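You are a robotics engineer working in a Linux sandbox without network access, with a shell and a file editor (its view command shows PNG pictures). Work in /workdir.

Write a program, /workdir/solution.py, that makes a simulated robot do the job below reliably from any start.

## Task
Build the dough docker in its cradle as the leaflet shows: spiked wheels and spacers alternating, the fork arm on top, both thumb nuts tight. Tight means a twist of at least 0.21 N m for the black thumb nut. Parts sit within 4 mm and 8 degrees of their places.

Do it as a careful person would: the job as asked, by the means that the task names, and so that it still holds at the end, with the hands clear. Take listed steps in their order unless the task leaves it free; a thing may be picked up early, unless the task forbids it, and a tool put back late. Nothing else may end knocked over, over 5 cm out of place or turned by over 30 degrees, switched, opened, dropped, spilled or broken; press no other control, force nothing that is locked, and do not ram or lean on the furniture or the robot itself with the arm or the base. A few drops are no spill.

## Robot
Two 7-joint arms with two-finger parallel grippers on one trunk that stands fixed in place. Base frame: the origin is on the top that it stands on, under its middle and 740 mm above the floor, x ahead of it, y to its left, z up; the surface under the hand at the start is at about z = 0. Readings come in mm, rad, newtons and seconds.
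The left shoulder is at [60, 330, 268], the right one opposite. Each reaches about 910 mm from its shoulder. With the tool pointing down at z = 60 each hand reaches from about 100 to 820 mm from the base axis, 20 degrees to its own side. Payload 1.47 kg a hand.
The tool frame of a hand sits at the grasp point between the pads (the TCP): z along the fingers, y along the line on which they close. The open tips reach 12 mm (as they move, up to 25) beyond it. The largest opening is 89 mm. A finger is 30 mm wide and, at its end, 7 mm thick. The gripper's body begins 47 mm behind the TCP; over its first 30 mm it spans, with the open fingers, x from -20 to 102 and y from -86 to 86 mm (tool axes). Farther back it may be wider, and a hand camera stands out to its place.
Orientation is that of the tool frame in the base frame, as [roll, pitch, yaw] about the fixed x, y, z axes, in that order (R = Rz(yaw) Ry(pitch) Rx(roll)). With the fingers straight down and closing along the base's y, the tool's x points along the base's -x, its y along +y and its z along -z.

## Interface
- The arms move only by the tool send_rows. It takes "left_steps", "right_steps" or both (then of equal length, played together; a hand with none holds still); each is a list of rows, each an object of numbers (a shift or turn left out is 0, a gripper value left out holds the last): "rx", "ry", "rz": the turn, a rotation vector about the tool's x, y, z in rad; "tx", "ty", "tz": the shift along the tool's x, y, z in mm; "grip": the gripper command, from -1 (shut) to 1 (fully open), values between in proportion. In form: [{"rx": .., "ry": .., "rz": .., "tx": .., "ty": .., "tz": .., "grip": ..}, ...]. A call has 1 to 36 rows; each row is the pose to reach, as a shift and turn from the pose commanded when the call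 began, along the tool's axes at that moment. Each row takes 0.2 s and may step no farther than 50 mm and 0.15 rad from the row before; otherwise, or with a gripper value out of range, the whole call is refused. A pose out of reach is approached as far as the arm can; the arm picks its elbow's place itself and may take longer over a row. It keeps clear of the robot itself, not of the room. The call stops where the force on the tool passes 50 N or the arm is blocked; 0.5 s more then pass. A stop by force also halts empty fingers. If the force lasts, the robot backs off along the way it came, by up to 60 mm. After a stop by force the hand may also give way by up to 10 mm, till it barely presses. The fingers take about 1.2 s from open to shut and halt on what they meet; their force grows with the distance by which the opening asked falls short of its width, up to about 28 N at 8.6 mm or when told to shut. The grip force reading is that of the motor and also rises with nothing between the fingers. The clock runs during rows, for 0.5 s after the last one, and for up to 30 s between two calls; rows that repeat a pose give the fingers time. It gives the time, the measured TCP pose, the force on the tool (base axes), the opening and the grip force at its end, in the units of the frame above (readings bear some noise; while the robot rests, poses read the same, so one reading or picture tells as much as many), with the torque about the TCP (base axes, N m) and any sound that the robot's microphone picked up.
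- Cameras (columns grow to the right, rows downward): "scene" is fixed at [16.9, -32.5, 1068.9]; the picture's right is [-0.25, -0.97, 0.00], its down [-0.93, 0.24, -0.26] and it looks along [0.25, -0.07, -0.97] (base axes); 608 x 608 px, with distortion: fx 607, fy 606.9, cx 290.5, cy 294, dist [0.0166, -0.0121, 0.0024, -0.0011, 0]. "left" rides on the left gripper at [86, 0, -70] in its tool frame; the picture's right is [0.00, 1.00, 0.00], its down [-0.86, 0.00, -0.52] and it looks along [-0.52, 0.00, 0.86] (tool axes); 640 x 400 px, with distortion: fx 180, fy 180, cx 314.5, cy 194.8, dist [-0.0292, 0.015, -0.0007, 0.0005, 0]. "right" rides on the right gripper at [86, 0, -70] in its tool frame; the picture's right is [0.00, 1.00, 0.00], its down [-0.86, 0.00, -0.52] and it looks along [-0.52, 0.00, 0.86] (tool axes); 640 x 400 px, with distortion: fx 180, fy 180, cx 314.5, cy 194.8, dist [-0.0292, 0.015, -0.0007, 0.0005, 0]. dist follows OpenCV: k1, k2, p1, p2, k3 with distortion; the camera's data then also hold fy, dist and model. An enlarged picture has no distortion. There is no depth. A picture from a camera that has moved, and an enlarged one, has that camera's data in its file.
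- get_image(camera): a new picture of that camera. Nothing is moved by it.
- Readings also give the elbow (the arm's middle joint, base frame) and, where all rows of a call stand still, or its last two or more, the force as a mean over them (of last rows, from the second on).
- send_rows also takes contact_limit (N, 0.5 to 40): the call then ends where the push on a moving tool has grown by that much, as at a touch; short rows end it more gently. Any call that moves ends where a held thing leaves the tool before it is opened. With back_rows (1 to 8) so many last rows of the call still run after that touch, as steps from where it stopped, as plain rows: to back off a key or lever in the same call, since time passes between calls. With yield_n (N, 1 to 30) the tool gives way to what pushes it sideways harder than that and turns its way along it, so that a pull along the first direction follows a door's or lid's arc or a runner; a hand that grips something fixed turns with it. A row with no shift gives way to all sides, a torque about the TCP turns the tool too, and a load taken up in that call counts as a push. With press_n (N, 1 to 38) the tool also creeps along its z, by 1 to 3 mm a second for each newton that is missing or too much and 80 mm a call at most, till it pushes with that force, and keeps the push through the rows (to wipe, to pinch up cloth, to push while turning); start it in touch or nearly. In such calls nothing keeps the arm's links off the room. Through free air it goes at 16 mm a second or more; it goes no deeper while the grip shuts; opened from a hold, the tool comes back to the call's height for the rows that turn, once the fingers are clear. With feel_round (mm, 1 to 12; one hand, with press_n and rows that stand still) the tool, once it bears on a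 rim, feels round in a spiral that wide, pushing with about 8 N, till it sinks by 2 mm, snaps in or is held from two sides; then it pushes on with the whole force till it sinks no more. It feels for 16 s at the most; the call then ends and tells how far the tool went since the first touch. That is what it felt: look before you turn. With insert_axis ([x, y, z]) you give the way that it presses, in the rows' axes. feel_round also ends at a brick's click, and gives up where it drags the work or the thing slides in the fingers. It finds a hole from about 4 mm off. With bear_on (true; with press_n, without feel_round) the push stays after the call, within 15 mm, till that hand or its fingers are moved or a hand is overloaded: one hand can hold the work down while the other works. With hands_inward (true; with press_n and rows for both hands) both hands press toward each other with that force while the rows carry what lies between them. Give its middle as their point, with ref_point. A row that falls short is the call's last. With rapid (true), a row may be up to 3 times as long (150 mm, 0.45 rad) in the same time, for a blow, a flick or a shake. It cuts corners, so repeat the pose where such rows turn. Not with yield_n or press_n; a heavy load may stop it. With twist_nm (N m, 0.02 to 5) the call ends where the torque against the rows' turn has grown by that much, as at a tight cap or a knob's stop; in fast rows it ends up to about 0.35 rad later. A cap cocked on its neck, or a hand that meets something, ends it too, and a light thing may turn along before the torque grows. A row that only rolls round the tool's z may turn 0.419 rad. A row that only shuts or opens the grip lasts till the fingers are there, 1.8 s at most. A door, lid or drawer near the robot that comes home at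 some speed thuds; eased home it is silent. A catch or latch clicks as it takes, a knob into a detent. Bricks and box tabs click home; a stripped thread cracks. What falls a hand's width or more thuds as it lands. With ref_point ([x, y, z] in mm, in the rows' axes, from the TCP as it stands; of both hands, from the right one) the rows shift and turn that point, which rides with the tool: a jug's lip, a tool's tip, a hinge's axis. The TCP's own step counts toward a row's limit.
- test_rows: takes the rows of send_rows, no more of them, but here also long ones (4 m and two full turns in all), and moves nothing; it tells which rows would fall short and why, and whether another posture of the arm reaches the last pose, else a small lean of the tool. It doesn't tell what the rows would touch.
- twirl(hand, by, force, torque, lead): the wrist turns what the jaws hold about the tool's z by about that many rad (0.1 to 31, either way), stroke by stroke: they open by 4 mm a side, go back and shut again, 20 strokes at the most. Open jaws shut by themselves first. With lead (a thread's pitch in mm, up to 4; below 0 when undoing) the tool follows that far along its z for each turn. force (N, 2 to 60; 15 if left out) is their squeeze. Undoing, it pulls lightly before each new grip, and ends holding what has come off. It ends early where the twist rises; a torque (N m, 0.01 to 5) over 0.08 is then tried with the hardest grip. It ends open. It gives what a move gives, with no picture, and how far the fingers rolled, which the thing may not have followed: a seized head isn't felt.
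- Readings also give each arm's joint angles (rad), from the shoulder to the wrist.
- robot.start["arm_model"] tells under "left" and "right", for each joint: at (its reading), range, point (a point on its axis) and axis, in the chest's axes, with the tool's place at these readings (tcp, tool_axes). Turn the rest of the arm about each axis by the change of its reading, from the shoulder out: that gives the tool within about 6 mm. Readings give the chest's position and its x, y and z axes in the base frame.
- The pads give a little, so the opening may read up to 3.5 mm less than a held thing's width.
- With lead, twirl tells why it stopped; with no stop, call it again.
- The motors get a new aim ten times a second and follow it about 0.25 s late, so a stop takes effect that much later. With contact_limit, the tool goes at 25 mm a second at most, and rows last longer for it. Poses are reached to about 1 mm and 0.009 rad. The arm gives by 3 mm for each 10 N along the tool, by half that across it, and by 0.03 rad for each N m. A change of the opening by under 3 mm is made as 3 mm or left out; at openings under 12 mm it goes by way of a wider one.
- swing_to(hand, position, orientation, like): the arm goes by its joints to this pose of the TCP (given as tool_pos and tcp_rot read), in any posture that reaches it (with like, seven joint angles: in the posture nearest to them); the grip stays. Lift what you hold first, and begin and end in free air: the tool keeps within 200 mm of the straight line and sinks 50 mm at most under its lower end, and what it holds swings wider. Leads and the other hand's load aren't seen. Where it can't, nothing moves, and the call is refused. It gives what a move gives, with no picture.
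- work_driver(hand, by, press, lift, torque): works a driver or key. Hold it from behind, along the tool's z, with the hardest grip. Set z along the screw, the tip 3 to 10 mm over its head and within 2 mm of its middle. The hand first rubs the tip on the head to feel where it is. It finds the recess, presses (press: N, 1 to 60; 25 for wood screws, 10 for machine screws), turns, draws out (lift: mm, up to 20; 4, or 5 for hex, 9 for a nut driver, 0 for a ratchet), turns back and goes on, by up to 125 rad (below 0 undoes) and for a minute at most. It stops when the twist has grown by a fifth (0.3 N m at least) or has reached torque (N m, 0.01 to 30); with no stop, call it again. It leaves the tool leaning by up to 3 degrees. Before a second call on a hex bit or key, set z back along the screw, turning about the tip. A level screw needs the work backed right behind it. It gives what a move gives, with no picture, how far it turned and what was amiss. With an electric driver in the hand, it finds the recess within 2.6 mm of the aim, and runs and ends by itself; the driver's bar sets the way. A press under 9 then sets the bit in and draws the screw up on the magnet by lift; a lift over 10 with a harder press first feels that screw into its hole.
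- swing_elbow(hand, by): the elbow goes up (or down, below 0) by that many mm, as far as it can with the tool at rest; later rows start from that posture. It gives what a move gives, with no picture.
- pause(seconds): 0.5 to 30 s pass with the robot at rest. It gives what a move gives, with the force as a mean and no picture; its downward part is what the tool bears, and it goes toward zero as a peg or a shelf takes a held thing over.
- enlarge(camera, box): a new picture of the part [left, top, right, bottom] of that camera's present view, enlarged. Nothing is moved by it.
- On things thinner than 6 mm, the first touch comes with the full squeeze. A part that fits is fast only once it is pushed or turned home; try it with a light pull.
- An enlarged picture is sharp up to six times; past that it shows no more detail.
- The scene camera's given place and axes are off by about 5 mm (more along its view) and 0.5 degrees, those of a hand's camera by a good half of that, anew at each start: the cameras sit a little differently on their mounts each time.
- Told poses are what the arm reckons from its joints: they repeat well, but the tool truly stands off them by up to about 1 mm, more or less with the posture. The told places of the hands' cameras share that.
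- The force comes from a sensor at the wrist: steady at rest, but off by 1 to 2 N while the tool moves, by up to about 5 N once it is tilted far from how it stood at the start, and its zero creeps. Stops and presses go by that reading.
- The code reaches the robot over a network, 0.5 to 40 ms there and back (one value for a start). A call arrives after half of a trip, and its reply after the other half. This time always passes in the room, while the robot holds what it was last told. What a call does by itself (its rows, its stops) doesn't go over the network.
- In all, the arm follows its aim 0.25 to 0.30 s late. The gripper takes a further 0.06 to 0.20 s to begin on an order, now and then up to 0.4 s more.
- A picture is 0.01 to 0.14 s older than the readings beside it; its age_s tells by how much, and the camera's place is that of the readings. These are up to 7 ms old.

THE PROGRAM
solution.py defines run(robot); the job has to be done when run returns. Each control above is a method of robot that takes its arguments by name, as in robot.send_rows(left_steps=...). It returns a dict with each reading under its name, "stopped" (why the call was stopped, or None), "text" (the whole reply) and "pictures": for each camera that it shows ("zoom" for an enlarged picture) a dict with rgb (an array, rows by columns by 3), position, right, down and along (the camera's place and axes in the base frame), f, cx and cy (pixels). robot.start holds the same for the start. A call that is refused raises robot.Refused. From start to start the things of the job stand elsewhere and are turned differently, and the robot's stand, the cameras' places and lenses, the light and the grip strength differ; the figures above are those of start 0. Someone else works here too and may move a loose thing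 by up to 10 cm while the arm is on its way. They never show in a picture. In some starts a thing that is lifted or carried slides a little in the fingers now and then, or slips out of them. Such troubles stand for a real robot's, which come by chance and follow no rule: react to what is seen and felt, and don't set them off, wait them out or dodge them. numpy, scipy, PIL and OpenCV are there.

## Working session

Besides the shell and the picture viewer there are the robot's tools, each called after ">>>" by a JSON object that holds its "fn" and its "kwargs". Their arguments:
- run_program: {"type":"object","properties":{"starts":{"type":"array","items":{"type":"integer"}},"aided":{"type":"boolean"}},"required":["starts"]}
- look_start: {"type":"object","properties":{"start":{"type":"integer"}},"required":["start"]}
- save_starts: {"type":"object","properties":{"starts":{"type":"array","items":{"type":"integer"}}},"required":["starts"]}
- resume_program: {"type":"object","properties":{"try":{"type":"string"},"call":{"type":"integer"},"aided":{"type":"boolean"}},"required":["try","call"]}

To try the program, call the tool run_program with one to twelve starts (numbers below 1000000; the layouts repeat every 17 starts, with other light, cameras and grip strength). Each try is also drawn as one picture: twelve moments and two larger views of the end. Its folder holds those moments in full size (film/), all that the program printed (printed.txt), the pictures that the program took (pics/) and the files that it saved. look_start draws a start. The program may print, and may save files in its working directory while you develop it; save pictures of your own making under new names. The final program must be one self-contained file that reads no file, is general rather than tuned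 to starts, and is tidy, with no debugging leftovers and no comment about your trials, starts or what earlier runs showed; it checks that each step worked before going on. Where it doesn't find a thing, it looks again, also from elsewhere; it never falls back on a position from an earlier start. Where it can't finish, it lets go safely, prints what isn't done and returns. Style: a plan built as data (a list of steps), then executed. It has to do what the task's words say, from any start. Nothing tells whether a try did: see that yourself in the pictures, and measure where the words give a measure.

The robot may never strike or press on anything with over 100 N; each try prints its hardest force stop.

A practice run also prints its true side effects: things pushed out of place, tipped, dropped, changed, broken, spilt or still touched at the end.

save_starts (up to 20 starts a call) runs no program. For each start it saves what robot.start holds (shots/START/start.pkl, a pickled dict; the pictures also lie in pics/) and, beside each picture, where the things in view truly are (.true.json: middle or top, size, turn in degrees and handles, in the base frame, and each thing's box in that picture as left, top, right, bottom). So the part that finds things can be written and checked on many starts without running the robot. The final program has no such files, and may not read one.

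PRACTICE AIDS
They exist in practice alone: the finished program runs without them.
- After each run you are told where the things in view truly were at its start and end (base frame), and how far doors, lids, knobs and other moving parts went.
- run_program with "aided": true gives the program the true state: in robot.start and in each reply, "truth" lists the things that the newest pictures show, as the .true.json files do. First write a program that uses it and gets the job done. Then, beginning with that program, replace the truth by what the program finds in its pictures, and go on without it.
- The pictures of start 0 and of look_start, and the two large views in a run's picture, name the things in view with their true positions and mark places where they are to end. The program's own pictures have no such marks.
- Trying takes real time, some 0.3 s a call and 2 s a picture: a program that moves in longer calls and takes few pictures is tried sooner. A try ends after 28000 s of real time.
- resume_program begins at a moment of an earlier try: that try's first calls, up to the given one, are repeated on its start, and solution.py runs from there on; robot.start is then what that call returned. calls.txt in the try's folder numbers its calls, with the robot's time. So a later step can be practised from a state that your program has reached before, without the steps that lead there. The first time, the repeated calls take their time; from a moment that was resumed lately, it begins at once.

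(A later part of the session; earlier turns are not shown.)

```bash
cd /workdir && cat src/f_*.py src/g_*.py
```

```text
# ---------------------------------------------------------------- the arms

FULL_OPENING = 88.8
FINGER_HALF_WIDTH = 15.0
ROOMY, TIGHT = 5.0, 1.5


def tip_reach(opening):
    """How far the finger tips stand beyond the TCP; they swing on links 55 mm long."""
    return math.sqrt(55.0 ** 2 - (opening / 2 - 8.9) ** 2) - 30.0


def hand_solids(opening, spare=0.0):
    """The gripper in the tool frame. `spare` widens the fingers, and the rest by three times as much."""
    tip, inner, wide = tip_reach(opening), opening / 2, 3 * spare
    solids = [box((-24 - wide, 24 + wide), (-52 - wide, 52 + wide), (-100, -47 + wide))]
    for side in (1, -1):
        for half_width, thickness, z in ((FINGER_HALF_WIDTH, 7, (-38, 0)), (10, 13, (-45, -15)),
                                         (16, 17, (-75, -38)), (10, 42 + spare, (-95, -48))):
            solids.append(box((-half_width - spare, half_width + spare),
                              (side * inner, side * (inner + thickness + spare)), tip + np.array(z)))
    return solids


@functools.lru_cache(None)
def hand_cloud(opening, spare=TIGHT):
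    """Points on the gripper, its camera and its flange, with some room to spare."""
    behind = [box((-45, 45), (-60, 60), (-200, -100)), box((-65, -25), (-26, 26), (-128, -70)),
              box((25, 102), (-30, 30), (-120, -47))]
    return np.vstack([solid.skin(6) for solid in hand_solids(opening, spare)]
                     + [Solid(solid.frame, solid.half + 2 * spare).skin(8) for solid in behind])


class Kinematics:
    """One arm's chain of joints, from the robot's own arm model."""

    def __init__(self, model, chest):
        self.rest = np.array(model["at"])
        self.limits = np.array(model["range"])
        self.points = np.array(model["point"]) + chest
        self.axes = unit(np.array(model["axis"]))
        self.tool = pose(np.array(model["tcp"]) + chest, turn_of(np.array(model["tool_axes"]).T))
        self.shoulder = self.points[0]

    def forward(self, joints):
        """The tool's pose, and a point on each joint's axis with that axis."""
        chain, points, axes = np.eye(4), [], []
        for point, axis, angle in zip(self.points, self.axes, joints - self.rest):
            points.append(apply(chain, point))
            axes.append(chain[:3, :3] @ axis)
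            link = pose(turn=axis * angle)
            link[:3, 3] = point - link[:3, :3] @ point
            chain = chain @ link
        return chain @ self.tool, np.array(points), np.array(axes)

    def solve(self, target, swivel=0.0, near=None):
        """Joint angles for a tool pose with the elbow up and the third joint at `swivel`, or None."""
        reach = target[:3, 3] - 247 * target[:3, 2] - self.shoulder
        if np.linalg.norm(reach) > 730:
            return None
        if near is None:
            bearing = math.atan2(reach[1], reach[0]) - swivel * np.sign(self.axes[0, 2])
            joints = np.array([bearing * np.sign(self.axes[0, 2]), 0.0, swivel, 2.0, 0.0, 1.2, 0.0])
            tool, _, axes = self.forward(joints)
            joints[6] = yaw_of(inverse(tool) @ target) * np.sign(axes[6] @ tool[:3, 2])
        else:
            joints = np.array(near, float)
        free = [0, 1, 3, 4, 5, 6]
        for _ in range(15):
            tool, points, axes = self.forward(joints)
            spin = cv2.Rodrigues(target[:3, :3] @ tool[:3, :3].T)[0].ravel()
            error = np.r_[(target[:3, 3] - tool[:3, 3]) / 300, spin]
            if np.abs(error).max() < 5e-4:
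                if near is None:
                    joints[6] = wrap(joints[6])
                return joints
            jacobian = np.vstack([np.cross(axes, tool[:3, 3] - points).T / 300, axes.T])[:, free]
            step = np.linalg.solve(jacobian.T @ jacobian + 1e-4 * np.eye(6), jacobian.T @ error)
            joints[free] += step * min(1.0, 0.5 / np.abs(step).max())
        return None

    def easy(self, joints, slack):
        """Whether a posture keeps away from the joints' ends and from a stretched elbow."""
        return (joints is not None and joints[3] > 0.55 + slack
                and np.minimum(joints - self.limits[:, 0], self.limits[:, 1] - joints).min() > slack)

    def trace(self, joints, start, end, slack):
        """The posture after a straight move, or None if the arm could not keep its elbow up on it."""
        for target in between(start, end, 35):
            joints, before = self.solve(target, near=joints), joints
            if not self.easy(joints, slack) or np.abs(joints - before).max() > 0.45:
                return None
        return joints

    def spine(self, joints):
        """The shoulder, the elbow, the wrist and the flange."""
        tool, points, _ = self.forward(joints)
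        return np.array([points[1], points[3], points[5], apply(tool, (0, 0, -200))])


class Arm:
    """One arm with its gripper and its camera."""

    def __init__(self, robot, readings, name):
        self.robot, self.readings, self.name = robot, readings, name
        self.kinematics = Kinematics(robot.start["arm_model"][name], np.array(robot.start["chest position"]))
        self.lens = robot.start["pictures"][name]
        self.mount = inverse(self.tool) @ camera_frame(self.lens)
        self.mend = np.eye(4)       # the camera's true pose in its told frame
        self.aim = self.tool        # the pose last commanded
        self.load = None            # the thing held, posed in the tool frame
        self.way_out = UP           # the direction in which the hand came down
        outward = np.sign(self.kinematics.shoulder[1] * self.kinematics.axes[0, 2])
        self.parking = np.array([0.7 * outward, -0.85, 0.0, 2.25, 0.0, 1.74, 0.0])

    def read(self, what):
        return np.array(self.readings[f"{self.name}_{what}"], float)

    @property
    def tool(self):
        return pose(self.read("tool_pos"), Rotation.from_euler("xyz", self.read("tcp_rot")).as_rotvec())

    @property
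    def joints(self):
        return self.read("joint angles")

    @property
    def opening(self):
        return float(np.clip(self.read("grip_width"), 0, FULL_OPENING))

    @property
    def cloud(self):
        """Points on the hand and on what it holds, in the tool frame."""
        return np.vstack([hand_cloud(round(self.opening)), *([self.load.hull] if self.load else [])])

    @property
    def parked(self):
        return np.abs(self.joints - self.parking).max() < 0.3

    def solids(self, joints):
        """The room that the arm takes in a posture."""
        spine, tool = self.kinematics.spine(joints), self.kinematics.forward(joints)[0]
        return [*(rod(start, end, 65) for start, end in zip(spine, spine[1:])),
                box((-60, 105), (-86, 86), (-200, 25)).at(tool)]

    def note(self, reply, aim=None):
        """Takes in a reply's readings, keeps track of the commanded pose, and tells why the call stopped."""
        self.readings.update(reply)
        self.aim = self.tool
        if aim is not None and not reply["stopped"]:
            if (np.linalg.norm(twist_between(aim, self.aim), axis=1) > (5, 0.04)).any():
                raise Trouble(f"the {self.name} hand fell short of its aim")
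            self.aim = aim
        if self.load and self.opening < self.load.shape.width - 8:
            name, self.load = self.load.shape.name, None
            raise Trouble(f"the {name} slipped out of the fingers")
        return reply["stopped"]

    def send(self, rows, aim=None, **options):
        return self.note(self.robot.send_rows(**{f"{self.name}_steps": rows}, **options), aim)

    def can_reach(self, target):
        return self.kinematics.trace(self.joints, self.aim, target, 0.04) is not None

    def line(self, target, pace=25.0, **options):
        """Moves straight to a pose, by about `pace` mm a row; tells why it stopped early, if it did."""
        if not self.can_reach(target):
            raise Trouble(f"the {self.name} arm cannot follow a straight line there")
        count = min(len(between(self.aim, target, pace)), 36)
        twist = twist_between(self.aim, target).ravel()
        rows = [dict(zip(("tx", "ty", "tz", "rx", "ry", "rz"), (twist * (row + 1) / count).tolist()))
                for row in range(count)]
        start, way = self.aim, target[:3, 3] - self.aim[:3, 3]
        stopped = self.send(rows, target, **options)
        if stopped:
            share = (self.tool[:3, 3] - start[:3, 3]) @ way / max(way @ way, 1e-6)
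            self.aim = start @ pose(*twist.reshape(2, 3) * share)
        return stopped

    def glide(self, target):
        """Moves straight through what should be free air, ready to stop at a touch."""
        if self.line(target, 10.0, contact_limit=7.0):
            raise Trouble(f"the {self.name} hand met something on its way")

    def swing(self, joints, target=None):
        target = self.kinematics.forward(joints)[0] if target is None else target
        orientation = Rotation.from_matrix(target[:3, :3]).as_euler("xyz")
        reply = self.robot.swing_to(hand=self.name, position=target[:3, 3].tolist(),
                                    orientation=orientation.tolist(), like=joints.tolist())
        if self.note(reply, target):
            raise Trouble(f"the {self.name} arm was stopped: {reply['stopped']}")

    def open_to(self, opening):
        self.load = None
        if abs(opening - self.opening) > 2:
            self.send([{"grip": float(np.clip(2 * opening / FULL_OPENING - 1, -1, 1))}], self.aim)

    def wide_view(self, tool):
        """What the camera would take in with the tool at that pose."""
        view = View(self.lens, screens=[solid.at(tool) for solid in hand_solids(self.opening)])
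        view.frame = tool @ self.mount @ self.mend
        return view

    def look(self, points):
        """An enlarged picture that holds the given points."""
        wide = self.wide_view(self.tool)
        pixels = wide.project(points)
        low = np.clip(np.floor(pixels.min(0)), 0, wide.size - 16)
        high = np.clip(np.ceil(pixels.max(0)), low + 16, wide.size)
        reply = self.robot.enlarge(camera=self.name, box=[int(edge) for edge in (*low, *high)])
        return View(reply["pictures"]["zoom"], self.mend, wide.screens)


# ---------------------------------------------------------------- what stands where

class Bench:
    """The things found so far, and what stands fixed around them."""

    def __init__(self, start, arms):
        self.arms = arms
        self.board = None
        self.things = []
        self.built = []         # what is joined to the frame, posed in the frame's axes
        self.holders = []
        scene_camera = box((-35, 35), (-35, 35), (-60, 5)).at(camera_frame(start["pictures"]["scene"]))
        self.rig = [cylinder(60, (0, 1100)), scene_camera]
        for arm in arms:
            foot = pose(arm.kinematics.shoulder * (1, 1, 0))
            self.rig += [cylinder(66, (0, 15), foot), cylinder(55, (0, 330), foot)]

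    def all_of(self, shape):
        return [thing for thing in self.things if thing.shape is shape]

    def the(self, shape):
        if not self.all_of(shape):
            raise Trouble(f"the {shape.name} is not to be seen")
        return self.all_of(shape)[0]

    def missing(self, shape):
        held = [arm.load for arm in self.arms if arm.load]
        return shape.count - sum(thing.shape is shape for thing in self.things + self.built + held)

    def add(self, thing):
        self.things.append(thing)
        shape = thing.shape
        if abs(shape.foot(thing.frame) - shape.floors[0]) < 3:
            self.holders += [solid.at(thing.frame) for solid in shape.holder]

    def solids(self, *spared):
        """The room taken by the robot's stand and by all things but the spared ones."""
        joined = [Thing(part.shape, frame.frame @ part.frame) for frame in self.all_of(FRAME) for part in self.built]
        return self.rig + [solid for thing in self.things + joined if thing not in spared for solid in thing.solids]

    def obstacles(self, *spared):
        room = [solid.at(self.board) for solid in BOARD.solids + BOARD.holder]
        return room + self.holders + self.solids(*spared)


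# ---------------------------------------------------------------- getting about

CRUISE = 228.0      # the hand travels above this, clear of the finished docker
SWIVELS = (0.0, 0.3, -0.3, 0.6, -0.6)
JAW_PLAY = 12.0


@dataclass
class Route:
    """A way down to a goal: straight from the top, then plumb for the last `rise` mm."""
    joints: np.ndarray
    top: np.ndarray
    goal: np.ndarray
    way_out: np.ndarray
    rise: float


class Pilot:
    """Moves the arms about without touching anything; one works while the other is parked."""

    def __init__(self, bench):
        self.bench, self.arms = bench, bench.arms

    def other(self, arm):
        return next(other for other in self.arms if other is not arm)

    def obstacles(self, arm, *spared):
        other = self.other(arm)
        return self.bench.obstacles(*spared) + other.solids(other.parking)

    @staticmethod
    def links_clear(arm, joints, obstacles):
        elbow, wrist, flange = arm.kinematics.spine(joints)[1:]
        return is_clear(np.vstack([np.linspace(elbow, wrist, 9), np.linspace(wrist, flange, 3)]), obstacles, 65)

    def postures(self, arm, tool, obstacles):
        for swivel in SWIVELS:
            joints = arm.kinematics.solve(tool, swivel)
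            if arm.kinematics.easy(joints, 0.12) and self.links_clear(arm, joints, obstacles):
                yield joints

    def route(self, arm, goal, load, spare, rise=25.0, spared=()):
        """A route on which the hand, open or shut on a load, gets to a pose and away again, or None."""
        obstacles = self.obstacles(arm, *spared)
        hand = np.vstack([hand_cloud(load.shape.width + play, spare) for play in (0, JAW_PLAY)])
        near = shifted(goal, rise * UP)
        if not all(is_clear(apply(tool, hand), obstacles) for tool in between(near, goal, 12)[::-1]):
            return None
        climb = max(CRUISE - apply(near, hand)[:, 2].min(), 30)
        for way_out in (UP, -goal[:3, 2])[:1 if goal[2, 2] < -0.99 else 2]:
            top = shifted(near, way_out * climb / way_out[2])
            for joints in self.postures(arm, top, obstacles):
                low = arm.kinematics.trace(joints, top, near, 0.08)
                low = None if low is None else arm.kinematics.trace(low, near, goal, 0.08)
                if low is not None and self.links_clear(arm, low, obstacles):
                    cloud = np.vstack([hand, load.hull])
                    if all(is_clear(apply(tool, cloud), obstacles) for tool in between(near, top, 20)):
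                        return Route(joints, top, goal, way_out, rise)
                    break
        return None

    def swing_clear(self, arm, start, end):
        other = self.other(arm)
        obstacles = self.bench.obstacles() + other.solids(other.joints)
        hand, cloud = hand_cloud(round(arm.opening))[::5], arm.cloud[::3]
        for joints in np.linspace(start, end, 3 + int(np.abs(end - start).max() / 0.12))[1:-1]:
            tool = arm.kinematics.forward(joints)[0]
            if not (apply(tool, hand)[:, 2].min() > CRUISE - 30 and is_clear(apply(tool, cloud), obstacles, 8)
                    and self.links_clear(arm, joints, obstacles)):
                return False
        return True

    def swing(self, arm, joints, target=None):
        """Swings an arm to a posture, directly or by way of a higher one."""
        raised = (arm.joints + joints) / 2 - (0, 0.3, 0, 0, 0, -0.3, 0)
        drawn_in = [np.r_[posture[0], arm.parking[1:6], posture[6]] for posture in (arm.joints, joints)]
        for stops in ([], [raised], drawn_in, [arm.parking]):
            way = [arm.joints, *stops, joints]
            if all(self.swing_clear(arm, start, end) for start, end in zip(way, way[1:])):
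                for stop in stops:
                    arm.swing(stop)
                arm.swing(joints, target)
                return
        raise Trouble(f"the {arm.name} arm has no clear way there")

    def rise(self, arm):
        """Takes the hand up to cruising height the way it came down."""
        for way, most, move in ((UP, 25, arm.glide), (arm.way_out, math.inf, arm.line)):
            climb = CRUISE - apply(arm.aim, hand_cloud(round(arm.opening)))[:, 2].min()
            if climb > 8 and move(shifted(arm.aim, way * min(climb, most) / way[2])):
                raise Trouble(f"the {arm.name} hand is held back")
        arm.way_out = UP

    def park(self, arm):
        if not arm.parked:
            self.rise(arm)
            self.swing(arm, arm.parking)

    def travel(self, arm, joints, target, way_out=UP):
        self.park(self.other(arm))
        self.rise(arm)
        self.swing(arm, joints, target)
        arm.way_out = way_out

    def go_and_see(self, points, screens, arms, eyes=(), heading=None, height=255.0):
        """Takes a camera to where it sees the points well, and from another side than the given eyes do."""
        middle = points.mean(0)
        points = points[::max(len(points) // 60, 1)]
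        screens = [solid for solid in screens if solid.distance(middle) < 350]
        options = []
        for arm, bearing, (ahead, aside) in itertools.product(
                arms, np.arange(12) * math.pi / 6 + (heading or 0.0),
                ((110, 0), (40, 0), (170, 0), (90, 110), (90, -110), (230, 0))):
            tool = tool_pose(apply(upright(middle * (1, 1, 0), bearing), (86 - ahead, aside, height)), bearing)
            distance = level_distance(tool[:3, 3], arm.kinematics.shoulder)
            if not 140 < distance < 690 or tool[0, 3] < 100:
                continue
            view = arm.wide_view(tool).behind(screens)
            likeness = max((unit(eye - middle) @ unit(view.eye - middle) for eye in eyes), default=0.0)
            turn = abs(wrap(bearing - (heading_of(arm.tool) if heading is None else heading)))
            options.append((10 * (1 - view.shows(points).mean()) + 20 * max(likeness - 0.84, 0)
                            + np.linalg.norm(view.eye - middle) / 60 + distance / 400 + arm.parked
                            + 3 * bool(arm.load) + turn * (0.15 if heading is None else 2), arm, tool))
        for _, arm, tool in sorted(options, key=lambda option: option[0]):
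            obstacles = self.obstacles(arm)
            if is_clear(apply(tool, arm.cloud), obstacles, 15):
                for joints in self.postures(arm, tool, obstacles):
                    self.travel(arm, joints, tool)
                    return arm
        raise Trouble("no camera can get a view there")
```

```bash
cd /workdir && cat src/h_*.py
```

```text
# ---------------------------------------------------------------- finding things

HINT, SURE = 0.4, 0.58      # the support that earns a closer look, and the support that counts as seen
KINDS = (CRADLE, FRAME, WHEEL, SPACER, FORK, NUT)
TILE = grid(np.linspace(-150, 150, 5), np.linspace(-160, 160, 5), [0])


class Scout:
    """Finds the things with the hands' cameras and keeps the bench's knowledge of them fresh."""

    def __init__(self, bench, pilot):
        self.bench, self.pilot = bench, pilot

    def look(self, arm, thing, points=None, margin=16.0):
        """A view of a thing from where the hand is, framing all of it or just some points."""
        points = thing.hull if points is None else points
        around = points[::5, None] + margin * compass(np.arange(4) * math.pi / 2)
        return arm.look(around.reshape(-1, 3)).behind(self.bench.solids(thing))

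    def views_of(self, thing, count=2):
        """Goes to see a thing from several sides."""
        views, arms = [], self.bench.arms
        for _ in range(count):
            eyes = [view.eye for view in views]
            arms = [self.pilot.go_and_see(thing.hull, self.bench.solids(thing), arms, eyes)]
            views.append(self.look(arms[0], thing))
        return views

    def tile(self, middle):
        """Goes to see the area round a point; returns the arm, its view and the area."""
        area = apply(upright((*middle[:2], BOARD_TOP), yaw_of(self.bench.board)), TILE)
        arm = self.pilot.go_and_see(area, self.bench.solids(), self.bench.arms, height=290.0)
        return arm, arm.look(area), area

    def sweep(self, rows=(-110, 90), columns=(-375, -125, 125, 375)):
        """Tiles over the whole board and the top around it."""
        middles = [(x, y, 0) for index, y in enumerate(columns) for x in rows[::(-1) ** index]]
        return [self.tile(middle) for middle in apply(self.bench.board, middles)]

    def hints(self, shape, tiles):
        """Poses at which the tiles seem to show a shape, the likeliest first."""
        found = []
        for _, view, area in tiles:
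            view = view.behind(self.bench.solids())
            found += [recognise(shape, spot, [view]) for spot in spots(shape, view, area)]
        say('hints', shape.name, [(round(s, 2), f[:3, 3].round().tolist()) for s, f in sorted(found, key=lambda e: -e[0])][:14])
        return [frame for score, frame in sorted(found, key=lambda entry: -entry[0]) if score > HINT]

    def examine(self, shape, guess):
        """Looks at a likely place from two sides, and notes the thing if it is there."""
        score, frame = recognise(shape, guess, self.views_of(Thing(shape, guess)), radius=12)
        say('EXAMINE', shape.name, round(score, 2), frame[:3, 3], 'yaw %.1f tilt %.1f' % (math.degrees(yaw_of(frame)), math.degrees(tilt_of(frame))))
        if score > SURE and is_clear(frame[None, :3, 3], self.bench.solids(), 2):
            self.bench.add(Thing(shape, frame))

    def find(self, shape, tiles):
        tried = []
        for guess in self.hints(shape, tiles) if self.bench.missing(shape) > 0 else ():
            fresh = all(np.linalg.norm(twist_between(other, guess) * ((1,), (5 * (shape.size > 100),))) > 12
                        for other in tried)
            if self.bench.missing(shape) > 0 and fresh and is_clear(guess[None, :3, 3], self.bench.solids(), 3):
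                tried.append(guess)
                self.examine(shape, guess)

    def search(self, near=None):
        """Looks for whatever is missing: near a place, then everywhere, then from other viewpoints."""
        rounds = [self.sweep, lambda: self.sweep((-210, -10, 170), (-480, -240, 0, 240, 480))]
        if near is not None:
            rounds.insert(0, lambda: [self.tile(near)])
        for take_tiles in rounds:
            if any(self.bench.missing(shape) > 0 for shape in KINDS):
                tiles = take_tiles()
                for shape in KINDS:
                    self.find(shape, tiles)

    def calibrate(self, arm, guess):
        """Works out how the hand's camera truly sits, from six views of the cradle."""
        cradle, views = Thing(CRADLE, guess), []
        for index in range(6):
            self.pilot.go_and_see(cradle.hull, self.bench.rig, [arm], [view.eye for view in views[-1:]],
                                  heading=index * math.pi / 3, height=(255.0, 330.0)[index % 2])
            views.append(self.look(arm, cradle))
        level = upright((*guess[:2, 3], BOARD_TOP - CRADLE.foot(np.eye(4))), yaw_of(guess))
        frame, mend = fit(CRADLE, level, views, LYING * (1, 1, 0, 1, 1, 1), 8.0, CAMERA_PLAY)
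        score = support(CRADLE, frame, views)
        say('CALIBRATE', arm.name, round(score, 2), frame[:3, 3], 'tilt %.2f' % math.degrees(tilt_of(frame)), mend[:3, 3], np.degrees(turn_of(mend)))
        if score < SURE:
            raise Trouble(f"the {arm.name} camera's views of the cradle do not agree")
        arm.mend = arm.mend @ mend

    def survey(self, robot):
        """Finds the board, tunes both cameras and finds all the things."""
        bench = self.bench
        bench.board = board_pose([View(picture) for picture in robot.start["pictures"].values()])
        if bench.board is None:
            raise Trouble("the board is not to be seen")
        tiles = self.sweep()
        guess = self.hints(CRADLE, tiles)[0]
        for arm in sorted(bench.arms, key=lambda arm: arm.parked):
            self.calibrate(arm, guess)
        for arm, view, _ in tiles:
            view.frame = view.frame @ arm.mend
        bench.board = fit(BOARD, bench.board, [view.behind(bench.rig) for _, view, _ in tiles], BOARD_PLAY, 25)[0]
        say('BOARD', bench.board[:3, 3], math.degrees(yaw_of(bench.board)))
        for shape in KINDS:
            self.find(shape, tiles)
        self.search()

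    def follow(self, thing, views):
        """Refines a thing's pose from fresh views, and forgets the thing if it is no longer there."""
        score, frame = best_match(thing.shape, [thing.frame], level_shifts(6), views, SETTLED)
        say('follow', thing.shape.name, round(score, 2), frame[:3, 3], 'by', frame[:3, 3] - thing.position, np.degrees(twist_between(thing.frame, frame)[1]))
        if score < SURE - 0.08:
            self.bench.things.remove(thing)
            raise Trouble(f"the {thing.shape.name} is no longer where it was")
        thing.frame = frame
```

```bash
cd /workdir && cat src/i_*.py src/j_*.py; cat spy.py build.py
```

```text
# ---------------------------------------------------------------- handling the parts

TIGHTENING = 0.3        # N m, comfortably over the 0.21 asked for
THREAD_PITCH = 1.0
LEANS = np.radians(np.arange(-180, 180, 15))
LAYING_LEANS = (-0.6, 0.85)
# Where a part that catches on its guide is tried next, along the tool's x and y; it is sighted anew for each row.
TAPS = (((0, 0), (0, 0), (0.7, 0), (-0.7, 0)),
        ((0, 0), (0, 0.7), (0, -0.7), (1.4, 0), (-1.4, 0)),
        ((0, 0), (0.8, 0.8), (-0.8, -0.8), (0.8, -0.8), (-0.8, 0.8), (2.2, 0), (-2.2, 0)))


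@dataclass(eq=False)
class Step:
    """One part to be fitted."""
    words: str
    shape: Shape
    host: Shape
    seat: np.ndarray        # the part's final pose in the host's axes
    guide_top: float        # the height, on the host, of the pocket's rim or of the stud's tip
    thread: float = 0.0     # how far above its seat it comes to rest before it is screwed down

    @property
    def entry(self):
        """The height above the seat at which the part hangs just clear of its guide."""
        return self.guide_top + 12 - self.shape.foot(self.seat)

    def release(self, grasp):
        """The height above the seat at which the stud would come too near the gripper's body."""
        return max(self.guide_top - 40 - (self.seat @ grasp)[2, 3], 0.0)

    def at(self, host, seat, height):
        return host.frame @ pose((0, 0, height)) @ seat


def grasp_pose(shape, turn=0.0, bite=None, lean=0.0, offset=0.0):
    """The tool's pose on a part, in the part's axes."""
    reach = tip_reach(shape.width) - (bite or shape.bites[0])
    return upright(0, turn) @ shape.grip @ pose(turn=(0, lean, 0)) @ pose((-offset, 0, -reach))


def righted(thing):
    """The same pose of a part with its better side up and, if it is round, its y axis level."""
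    frame = thing.frame
    if thing.shape.reversible and frame[2, 2] < 0:
        frame = frame @ pose(turn=(math.pi, 0, 0))
    if not thing.shape.period and tilt_of(frame) > 0.1:
        frame = frame @ upright(0, math.atan2(frame[2, 1], frame[2, 0]))
    return frame


class Fitter:
    """Picks the parts up and fits them."""

    def __init__(self, bench, pilot, scout):
        self.bench, self.pilot, self.scout = bench, pilot, scout
        self.failed = []        # tool poses at which a pick came to nothing

    # ---- planning

    def awkwardness(self, arm, tool):
        """Low where the last joint stands near its middle."""
        inward = arm.kinematics.shoulder - tool[:3, 3]
        return abs(wrap(heading_of(tool) - math.atan2(inward[1], inward[0])))

    def way_in(self, arm, step, load):
        """For a load in the hand: the seat, the route to it and a posture from which to sight it, or None."""
        host, grasp = self.bench.the(step.host), inverse(load.frame)
        release = step.release(grasp)

        def cost(seat):
            beside_post = abs(abs(heading_of(seat @ grasp)) - 2.3)
            return beside_post + 0.3 * self.awkwardness(arm, host.frame @ seat @ grasp)

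        for seat in sorted((step.seat @ upright(0, turn) for turn in step.shape.turns), key=cost):
            route = self.pilot.route(arm, step.at(host, seat, release) @ grasp, load, TIGHT, step.entry - release)
            if route:
                lookout = shifted(route.top, 70 * compass(heading_of(route.top)))
                joints = arm.kinematics.trace(route.joints, route.top, lookout, 0.08)
                if joints is not None and is_clear(apply(lookout, arm.cloud), self.pilot.obstacles(arm), 8):
                    return seat, route, lookout, joints
        return None

    def way_to(self, arm, thing, grasp, spare):
        goal = thing.frame @ grasp
        if any(np.linalg.norm(twist_between(other, goal) * ((1,), (30,))) < 10 for other in self.failed):
            return None
        return self.pilot.route(arm, goal, Thing(thing.shape, inverse(grasp)), spare, spared=[thing])

    def square_hold(self, arm, thing, spare):
        """A grasp in line with the part's axis and the route to it, or None."""
        for bite in thing.shape.bites:
            grasps = [grasp_pose(thing.shape, turn, bite) for turn in thing.shape.turns]
            for grasp in sorted(grasps, key=lambda grasp: self.awkwardness(arm, thing.frame @ grasp)):
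                route = (thing.frame @ grasp)[2, 2] < -0.55 and self.way_to(arm, thing, grasp, spare)
                if route:
                    return grasp, route
        return None

    def any_hold(self, arm, thing):
        """The grasp from which a part can best be laid down flat, and the route to it, or None."""
        shape, options = thing.shape, []
        for turn, lean, offset, bite in itertools.product(shape.turns, LEANS, (0, 6, -6, 12, -12), (8, 5, 2.6)):
            grasp = grasp_pose(shape, turn, bite, lean, offset)
            tool = thing.frame @ grasp
            if tool[2, 2] < -0.58 and abs(tool[2, 1]) < 0.5:
                left_over = abs(lean - np.clip(lean, *LAYING_LEANS))
                options.append((10 * left_over + abs(lean) + 3 * abs(tool[2, 1]) + abs(offset) / 15 - bite / 8
                                + 0.2 * self.awkwardness(arm, tool), len(options), grasp))
        for _, _, grasp in sorted(options):
            route = self.way_to(arm, thing, grasp, TIGHT + 1)
            if route:
                return grasp, route
        return None

    def way_down(self, arm, load, takers):
        """A route on which to lay a load on a free spot of the board within the takers' easy reach, or None."""
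        bench, shape = self.bench, load.shape
        spots = apply(bench.board, grid(np.arange(-120, 121, 20), np.arange(-400, 401, 20), [0]))
        crowd = bench.holders + bench.solids()
        room = np.min([solid.distance(spots + height * UP) for solid in crowd for height in (5, 60, 120)], axis=0)
        for hand in [arm, *takers[:1]]:
            distance = np.linalg.norm((spots - hand.kinematics.shoulder)[:, :2], axis=1)
            room[(distance < 270) | (distance > 610)] = 0
        costs = np.linalg.norm(spots - arm.tool[:3, 3], axis=1) / 5 - np.minimum(room - shape.size, 55)
        axis = load.frame[:3, 2]
        lean = np.clip(math.atan2(axis[0], -axis[2]), *LAYING_LEANS)
        cloud = np.vstack([hand_cloud(shape.width), load.hull])
        for index in [index for index in np.argsort(costs) if room[index] > shape.size + 15][:40]:
            tools = [tool_pose(spots[index], heading, lean) for heading in np.arange(12) * math.pi / 6]
            for tool in sorted(tools, key=lambda tool: self.awkwardness(arm, tool)):
                tool = shifted(tool, spots[index] - (tool @ load.frame)[:3, 3])
                tool = shifted(tool, (BOARD_TOP + 1 - apply(tool, cloud)[:, 2].min()) * UP)
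                route = self.pilot.route(arm, tool, load, TIGHT)
                if route:
                    return route
        return None

    # ---- moving

    def settle(self, arm, goal):
        """Goes gently down to a goal; a touch just short of it is good enough."""
        if arm.line(goal, 2.5, contact_limit=5.0) and np.linalg.norm(goal[:3, 3] - arm.tool[:3, 3]) > 3:
            raise Trouble(f"the {arm.name} hand met something on its way down")

    def pick(self, arm, thing, grasp, route):
        shape = thing.shape
        say('PICK', arm.name, shape.name, thing.position, 'heading %.0f tilt %.0f' % (math.degrees(heading_of(route.goal)), 180 - math.degrees(tilt_of(route.goal))), inverse(grasp)[:3, 3])
        self.failed.append(route.goal)
        self.pilot.travel(arm, route.joints, route.top, route.way_out)
        arm.open_to(shape.width + JAW_PLAY)
        views = [self.scout.look(arm, thing)]
        self.scout.follow(thing, views)
        arm.glide(shifted(thing.frame @ grasp, route.rise * UP + 20 * route.way_out))
        views.append(self.scout.look(arm, thing))
        self.scout.follow(thing, views)
        goal = thing.frame @ grasp
        arm.glide(shifted(goal, route.rise * UP))
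        self.bench.things.remove(thing)
        self.settle(arm, goal)
        arm.send([{"grip": -1.0}], arm.aim)
        width = arm.opening
        if abs(width - shape.width) > 3:
            arm.open_to(shape.width + JAW_PLAY)
            raise Trouble(f"the fingers shut to {width:.0f} mm, which is not the {shape.name}")
        arm.load = Thing(shape, inverse(arm.tool) @ thing.frame)
        self.pilot.rise(arm)
        self.failed.pop()

    def lay_down(self, arm, takers):
        """Lays what the hand holds on a free spot and looks how it came to lie."""
        load = arm.load
        route = self.way_down(arm, load, takers)
        if route is None:
            raise Trouble(f"there is no free spot for the {load.shape.name}")
        say('LAY', (route.goal @ load.frame)[:3, 3], 'tilt %.0f' % math.degrees(tilt_of(route.goal @ load.frame)))
        self.pilot.travel(arm, route.joints, route.top, route.way_out)
        arm.glide(shifted(route.goal, route.rise * UP))
        self.settle(arm, route.goal)
        guess = arm.tool @ load.frame
        arm.open_to(load.shape.width + JAW_PLAY)
        self.scout.examine(load.shape, guess)
        self.scout.search(guess[:3, 3])

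    def fetch(self, step):
        """Gets a part squarely into a hand that can fit it, first moving the part if it lies awkwardly."""
        shape = step.shape
        for _ in range(5):
            arms = sorted(self.bench.arms, key=lambda arm: arm.parked)
            takers = [arm for arm in arms if self.way_in(arm, step, Thing(shape, inverse(grasp_pose(shape))))]
            if not takers:
                raise Trouble(f"neither hand can reach the {shape.name}'s place")
            self.bench.the(shape)
            host = self.bench.the(step.host)
            parts = sorted(self.bench.all_of(shape), key=lambda part: level_distance(part.position, host.position))
            for part in parts:
                part.frame = righted(part)
            for spare, part, arm in itertools.product((ROOMY, TIGHT), parts, takers):
                hold = self.square_hold(arm, part, spare)
                if hold:
                    self.pick(arm, part, *hold)
                    return arm
            self.move_aside(parts, takers)
        raise Trouble(f"the {shape.name} will not lie so that it can be taken")

    def move_aside(self, parts, takers):
        for part in parts:
            for arm in sorted(self.bench.arms, key=lambda arm: level_distance(arm.kinematics.shoulder, part.position)):
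                hold = self.square_hold(arm, part, TIGHT) or self.any_hold(arm, part)
                if hold:
                    self.pick(arm, part, *hold)
                    self.lay_down(arm, takers)
                    return
        raise Trouble(f"neither hand can get hold of the {parts[0].shape.name}")

    def sight(self, arm, host, views):
        """Measures anew where the host stands and how the part sits in the fingers."""
        load, tool = arm.load, arm.tool
        held = Thing(load.shape, tool @ load.frame)
        underside = held.hull[held.hull[:, 2] < held.hull[:, 2].min() + 12]
        guides = host.hull[np.linalg.norm((host.hull - underside.mean(0)) * (1, 1, 2), axis=1) < 95]
        view = self.scout.look(arm, host, np.vstack([underside, guides]), 6.0)
        self.scout.follow(host, views + [view.behind(held.solids)])
        pad = pose((0, 0, tip_reach(load.shape.width) - 5))
        guesses = [tool @ pad @ pose(turn=(0, pitch, 0)) @ inverse(pad) @ load.frame for pitch in (0, -0.2, 0.2)]
        slides = np.arange(-9, 9.1, 1.5)
        score, frame = best_match(load.shape, guesses, grid(slides, [0], slides) @ tool[:3, :3].T, [view], HELD)
        say('held', round(score, 2), (inverse(tool) @ frame)[:3, 3], 'by', (inverse(tool) @ frame - load.frame)[:3, 3], np.degrees(tool[:3, :3].T @ turn_of(frame @ inverse(held.frame))))
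        if score < HINT:
            raise Trouble(f"the {load.shape.name} cannot be made out in the fingers")
        load.frame = inverse(tool) @ frame

    def insert(self, arm, step):
        """Lowers the part in the hand onto its guide and lets go; returns its seat."""
        host, load = self.bench.the(step.host), arm.load
        way = self.way_in(arm, step, load)
        if way is None:
            raise Trouble(f"the {step.shape.name} cannot be fitted the way it is held")
        seat, route, lookout, joints = way

        def tool_at(height):
            return step.at(host, seat, height) @ inverse(load.frame)

        self.pilot.travel(arm, joints, lookout)
        views = [self.scout.look(arm, host).behind(Thing(load.shape, arm.tool @ load.frame).solids)]
        self.scout.follow(host, views)
        arm.line(route.top)
        for offsets in TAPS:
            arm.glide(tool_at(step.entry + 3))
            self.sight(arm, host, views)
            release, height = step.release(inverse(load.frame)), step.entry - 8
            for offset in offsets:
                arm.glide(tool_at(height + 4) @ pose((*offset, 0)))
                arm.line(tool_at(release or step.thread - 2.5) @ pose((*offset, 0)), 2.0, contact_limit=4.0)
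                height = (inverse(host.frame @ seat) @ arm.tool @ load.frame)[2, 3]
                say('height', round(height, 2), 'of', round(release, 1), step.thread, offset, 'at', (inverse(arm.tool) @ step.at(host, seat, height) - load.frame)[:2, 3] * -1)
                if height < release + step.thread + 2.5:
                    arm.open_to(step.shape.width + JAW_PLAY)
                    return seat
        raise Trouble(f"the {step.shape.name} does not go onto its place")

    def tighten(self, arm, step):
        """Screws a nut down until the wrist feels the tightening torque."""
        host, height = self.bench.the(step.host), step.thread
        for _ in range(8):
            turn = heading_of(inverse(host.frame) @ arm.tool)
            centred = step.at(host, step.seat, height) @ grasp_pose(step.shape, turn)
            arm.glide(shifted(centred, 4 * UP))
            self.settle(arm, centred)
            reply = arm.robot.twirl(hand=arm.name, by=15, force=15, torque=TIGHTENING, lead=THREAD_PITCH)
            if arm.note(reply):
                if "torque" in reply["stopped"]:
                    return
                raise Trouble(f"turning the nut was stopped: {reply['stopped']}")
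            height = max(height - THREAD_PITCH * reply["fingers rolled"] / (2 * math.pi), 0.0)
        raise Trouble("the nut turns without getting tight")

    def check(self, arm, step, seat):
        """Sees that the part sits on its seat, and books it as built."""
        bench, shape, host = self.bench, step.shape, self.bench.the(step.host)
        self.pilot.rise(arm)
        for take_views in (lambda: [self.scout.look(arm, host, Thing(shape, host.frame @ seat).hull, 25.0)],
                           lambda: self.scout.views_of(host)):
            views = take_views()
            guesses = [host.frame @ seat @ upright(0, turn) for turn in (0, -0.17, 0.17)]
            shifts = np.arange(-3, step.entry, 1.5)[:, None] * host.frame[:3, 2]
            score, frame = best_match(shape, guesses, shifts, [view.behind(host.solids) for view in views], LYING)
            error = inverse(host.frame @ seat) @ frame
            say('CHECK', step.words, round(score, 2), error[:3, 3], np.degrees(turn_of(error)))
            if score > HINT and np.linalg.norm(error[:3, 3]) < 3 and tilt_of(error) < 0.1:
                if shape is FRAME:
                    bench.things.remove(host)
                    bench.things.append(Thing(FRAME, frame))
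                    bench.built.append(Thing(CRADLE, inverse(frame) @ host.frame))
                else:
                    bench.built.append(Thing(shape, seat))
                return
        if score > SURE:
            bench.things.append(Thing(shape, frame))
        raise Trouble(f"the {shape.name} is not on its seat")

    def perform(self, step):
        arm = next((arm for arm in self.bench.arms if arm.load), None) or self.fetch(step)
        seat = self.insert(arm, step)
        if step.thread:
            self.tighten(arm, step)
        self.check(arm, step, seat)

    def recover(self):
        """After a mishap: takes the hand up, finds what is missing and lays down what is held."""
        arm = min(self.bench.arms, key=lambda arm: arm.parked)
        self.pilot.rise(arm)
        self.scout.search(arm.tool[:3, 3])


# ---------------------------------------------------------------- the job

ATTEMPTS = 6


def make_plan():
    """The leaflet's steps in their order."""
    plan = [Step("frame in the cradle", FRAME, CRADLE, SEAT, POCKET_DEPTH)]
    height = COLLAR_TOP
    for index in range(WHEEL.count + SPACER.count):
        shape = (WHEEL, SPACER)[index % 2]
        half = -shape.foot(np.eye(4))
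        plan.append(Step(f"{shape.name} {index // 2 + 1} on the axle", shape, FRAME,
                         AXLE @ pose((0, 0, height + half)), STUD_TOP))
        height += 2 * half
    plan.append(Step("fork arm on the studs", FORK, FRAME, (AXLE + POST) / 2 @ pose((0, 0, SHOULDER + 3)), STUD_TOP))
    for name, column in (("axle", AXLE), ("post", POST)):
        plan.append(Step(f"thumb nut tight on the {name}", NUT, FRAME, column @ pose((0, 0, SHOULDER + 15)),
                         STUD_TOP, thread=5.4))
    return plan


def run(robot):
    readings = dict(robot.start)
    bench = Bench(robot.start, [Arm(robot, readings, name) for name in ("right", "left")])
    pilot = Pilot(bench)
    scout = Scout(bench, pilot)
    fitter = Fitter(bench, pilot, scout)
    plan = make_plan()
    scout.survey(robot)
    while plan:
        for attempt in range(ATTEMPTS):
            try:
                if attempt:
                    fitter.recover()
                fitter.perform(plan[0])
                break
            except (Trouble, robot.Refused) as trouble:
                print(f"{plan[0].words}: {trouble}")
        else:
            break
        plan.pop(0)
    for arm in bench.arms:
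        pilot.park(arm)
    print("Not done: " + "; ".join(step.words for step in plan) if plan else "The dough docker is built.")

# ======== development recorder
import pickle as _pickle, time as _time, traceback as _tb, os as _os
np.set_printoptions(precision=2, suppress=True, linewidth=200)
_LOG = []
_OUT = []
_T = {}
def say(*a):
    _OUT.append(' '.join(str(x) for x in a))
class Spy:
    def __init__(s, robot):
        s._r = robot; s.start = robot.start; s.Refused = robot.Refused; s.n = 0; s.state = dict(robot.start)
        if 'left' not in robot.start['pictures']:
            s.start = dict(robot.start); s.start['pictures'] = {c: robot.get_image(camera=c)['pictures'][c] for c in ('left', 'right', 'scene')}; s.n = 3
    def __getattr__(s, name):
        def call(**kw):
            t0 = _time.time()
            try: r = getattr(s._r, name)(**kw)
            except s.Refused as e:
                say('REFUSED', name, e); raise
            s.n += 1; _T[name] = _T.get(name, 0) + _time.time() - t0
            s.state.update(r)
            rec = {k: v for k, v in r.items() if k != 'pictures'}
            rec['pictures'] = {c: {k: v for k, v in p.items() if k != 'rgb'} for c, p in r.get('pictures', {}).items()}
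            for c, p in r.get('pictures', {}).items(): rec['pictures'][c]['png'] = cv2.imencode('.png', p['rgb'])[1]
            _LOG.append(dict(n=s.n, call=name, args=kw, reply=rec, state={k: v for k, v in s.state.items() if k not in ('pictures', 'text', 'truth', 'arm_model')}))
            h = kw.get('hand') or ('left' if 'left_steps' in kw else 'right')
            if 't' in r:
                opts = {k: v for k, v in kw.items() if not k.endswith('steps') and k not in ('hand', 'like', 'position', 'orientation')}
                extra = [l for l in r['text'].split('\n') if not l.startswith(('t:', 'left_', 'right_', 'chest', 'left joints allow', 'right joints allow'))]
                say('#%d %.0fs %s %s' % (s.n, r['t'], name[:5], h[0]), opts or '', r[h + '_tool_pos'], 'F', r[h + '_wrist_force'], 'M', r[h + '_moment'], 'w', r[h + '_grip_width'], r[h + '_grasp_force'], *extra)
            else: say('#%d %s' % (s.n, name), kw.get('camera', ''), r['text'][:200] if name == 'test_rows' else '')
            return r
        return call
_real_run = run
_print = print
def print(*a):
    say('>>', *a); _print(*a)
def run(robot):
    spy = Spy(robot); t0 = _time.time()
    import cProfile, pstats, io
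    prof = cProfile.Profile(); prof.enable()
    try: _real_run(spy)
    except Exception:
        say(_tb.format_exc()); _print(_tb.format_exc()[-700:])
    finally:
        prof.disable(); out = io.StringIO(); pstats.Stats(prof, stream=out).sort_stats('cumtime').print_stats(60); open('prof.txt', 'w').write(out.getvalue())
        say('TIME', round(_time.time() - t0), {k: round(v) for k, v in _T.items()}, 'cpu', round(_time.process_time()), 'cores', _os.cpu_count(), _time.ctime(t0))
        start = dict(spy.start)
        _pickle.dump(dict(start=start, calls=_LOG), open('log.pkl', 'wb'))
        open('trace.txt', 'w').write('\n'.join(_OUT) + '\n')
import sys,glob,re
src=''.join(open(f).read() for f in sorted(glob.glob('src/*.py')))
open('core.py','w').write(src+'\ndef say(*a):\n    if VERBOSE: print(*a)\nVERBOSE=True\n')
args=sys.argv[1:]
if args==['final']:
    src=''.join(l for l in src.splitlines(True) if not re.match(r'\s*say\(',l))
else:
    src+=''.join('\n'+open(a).read() for a in args)+open('spy.py').read()
open('solution.py','w').write(src.rstrip()+'\n')
```

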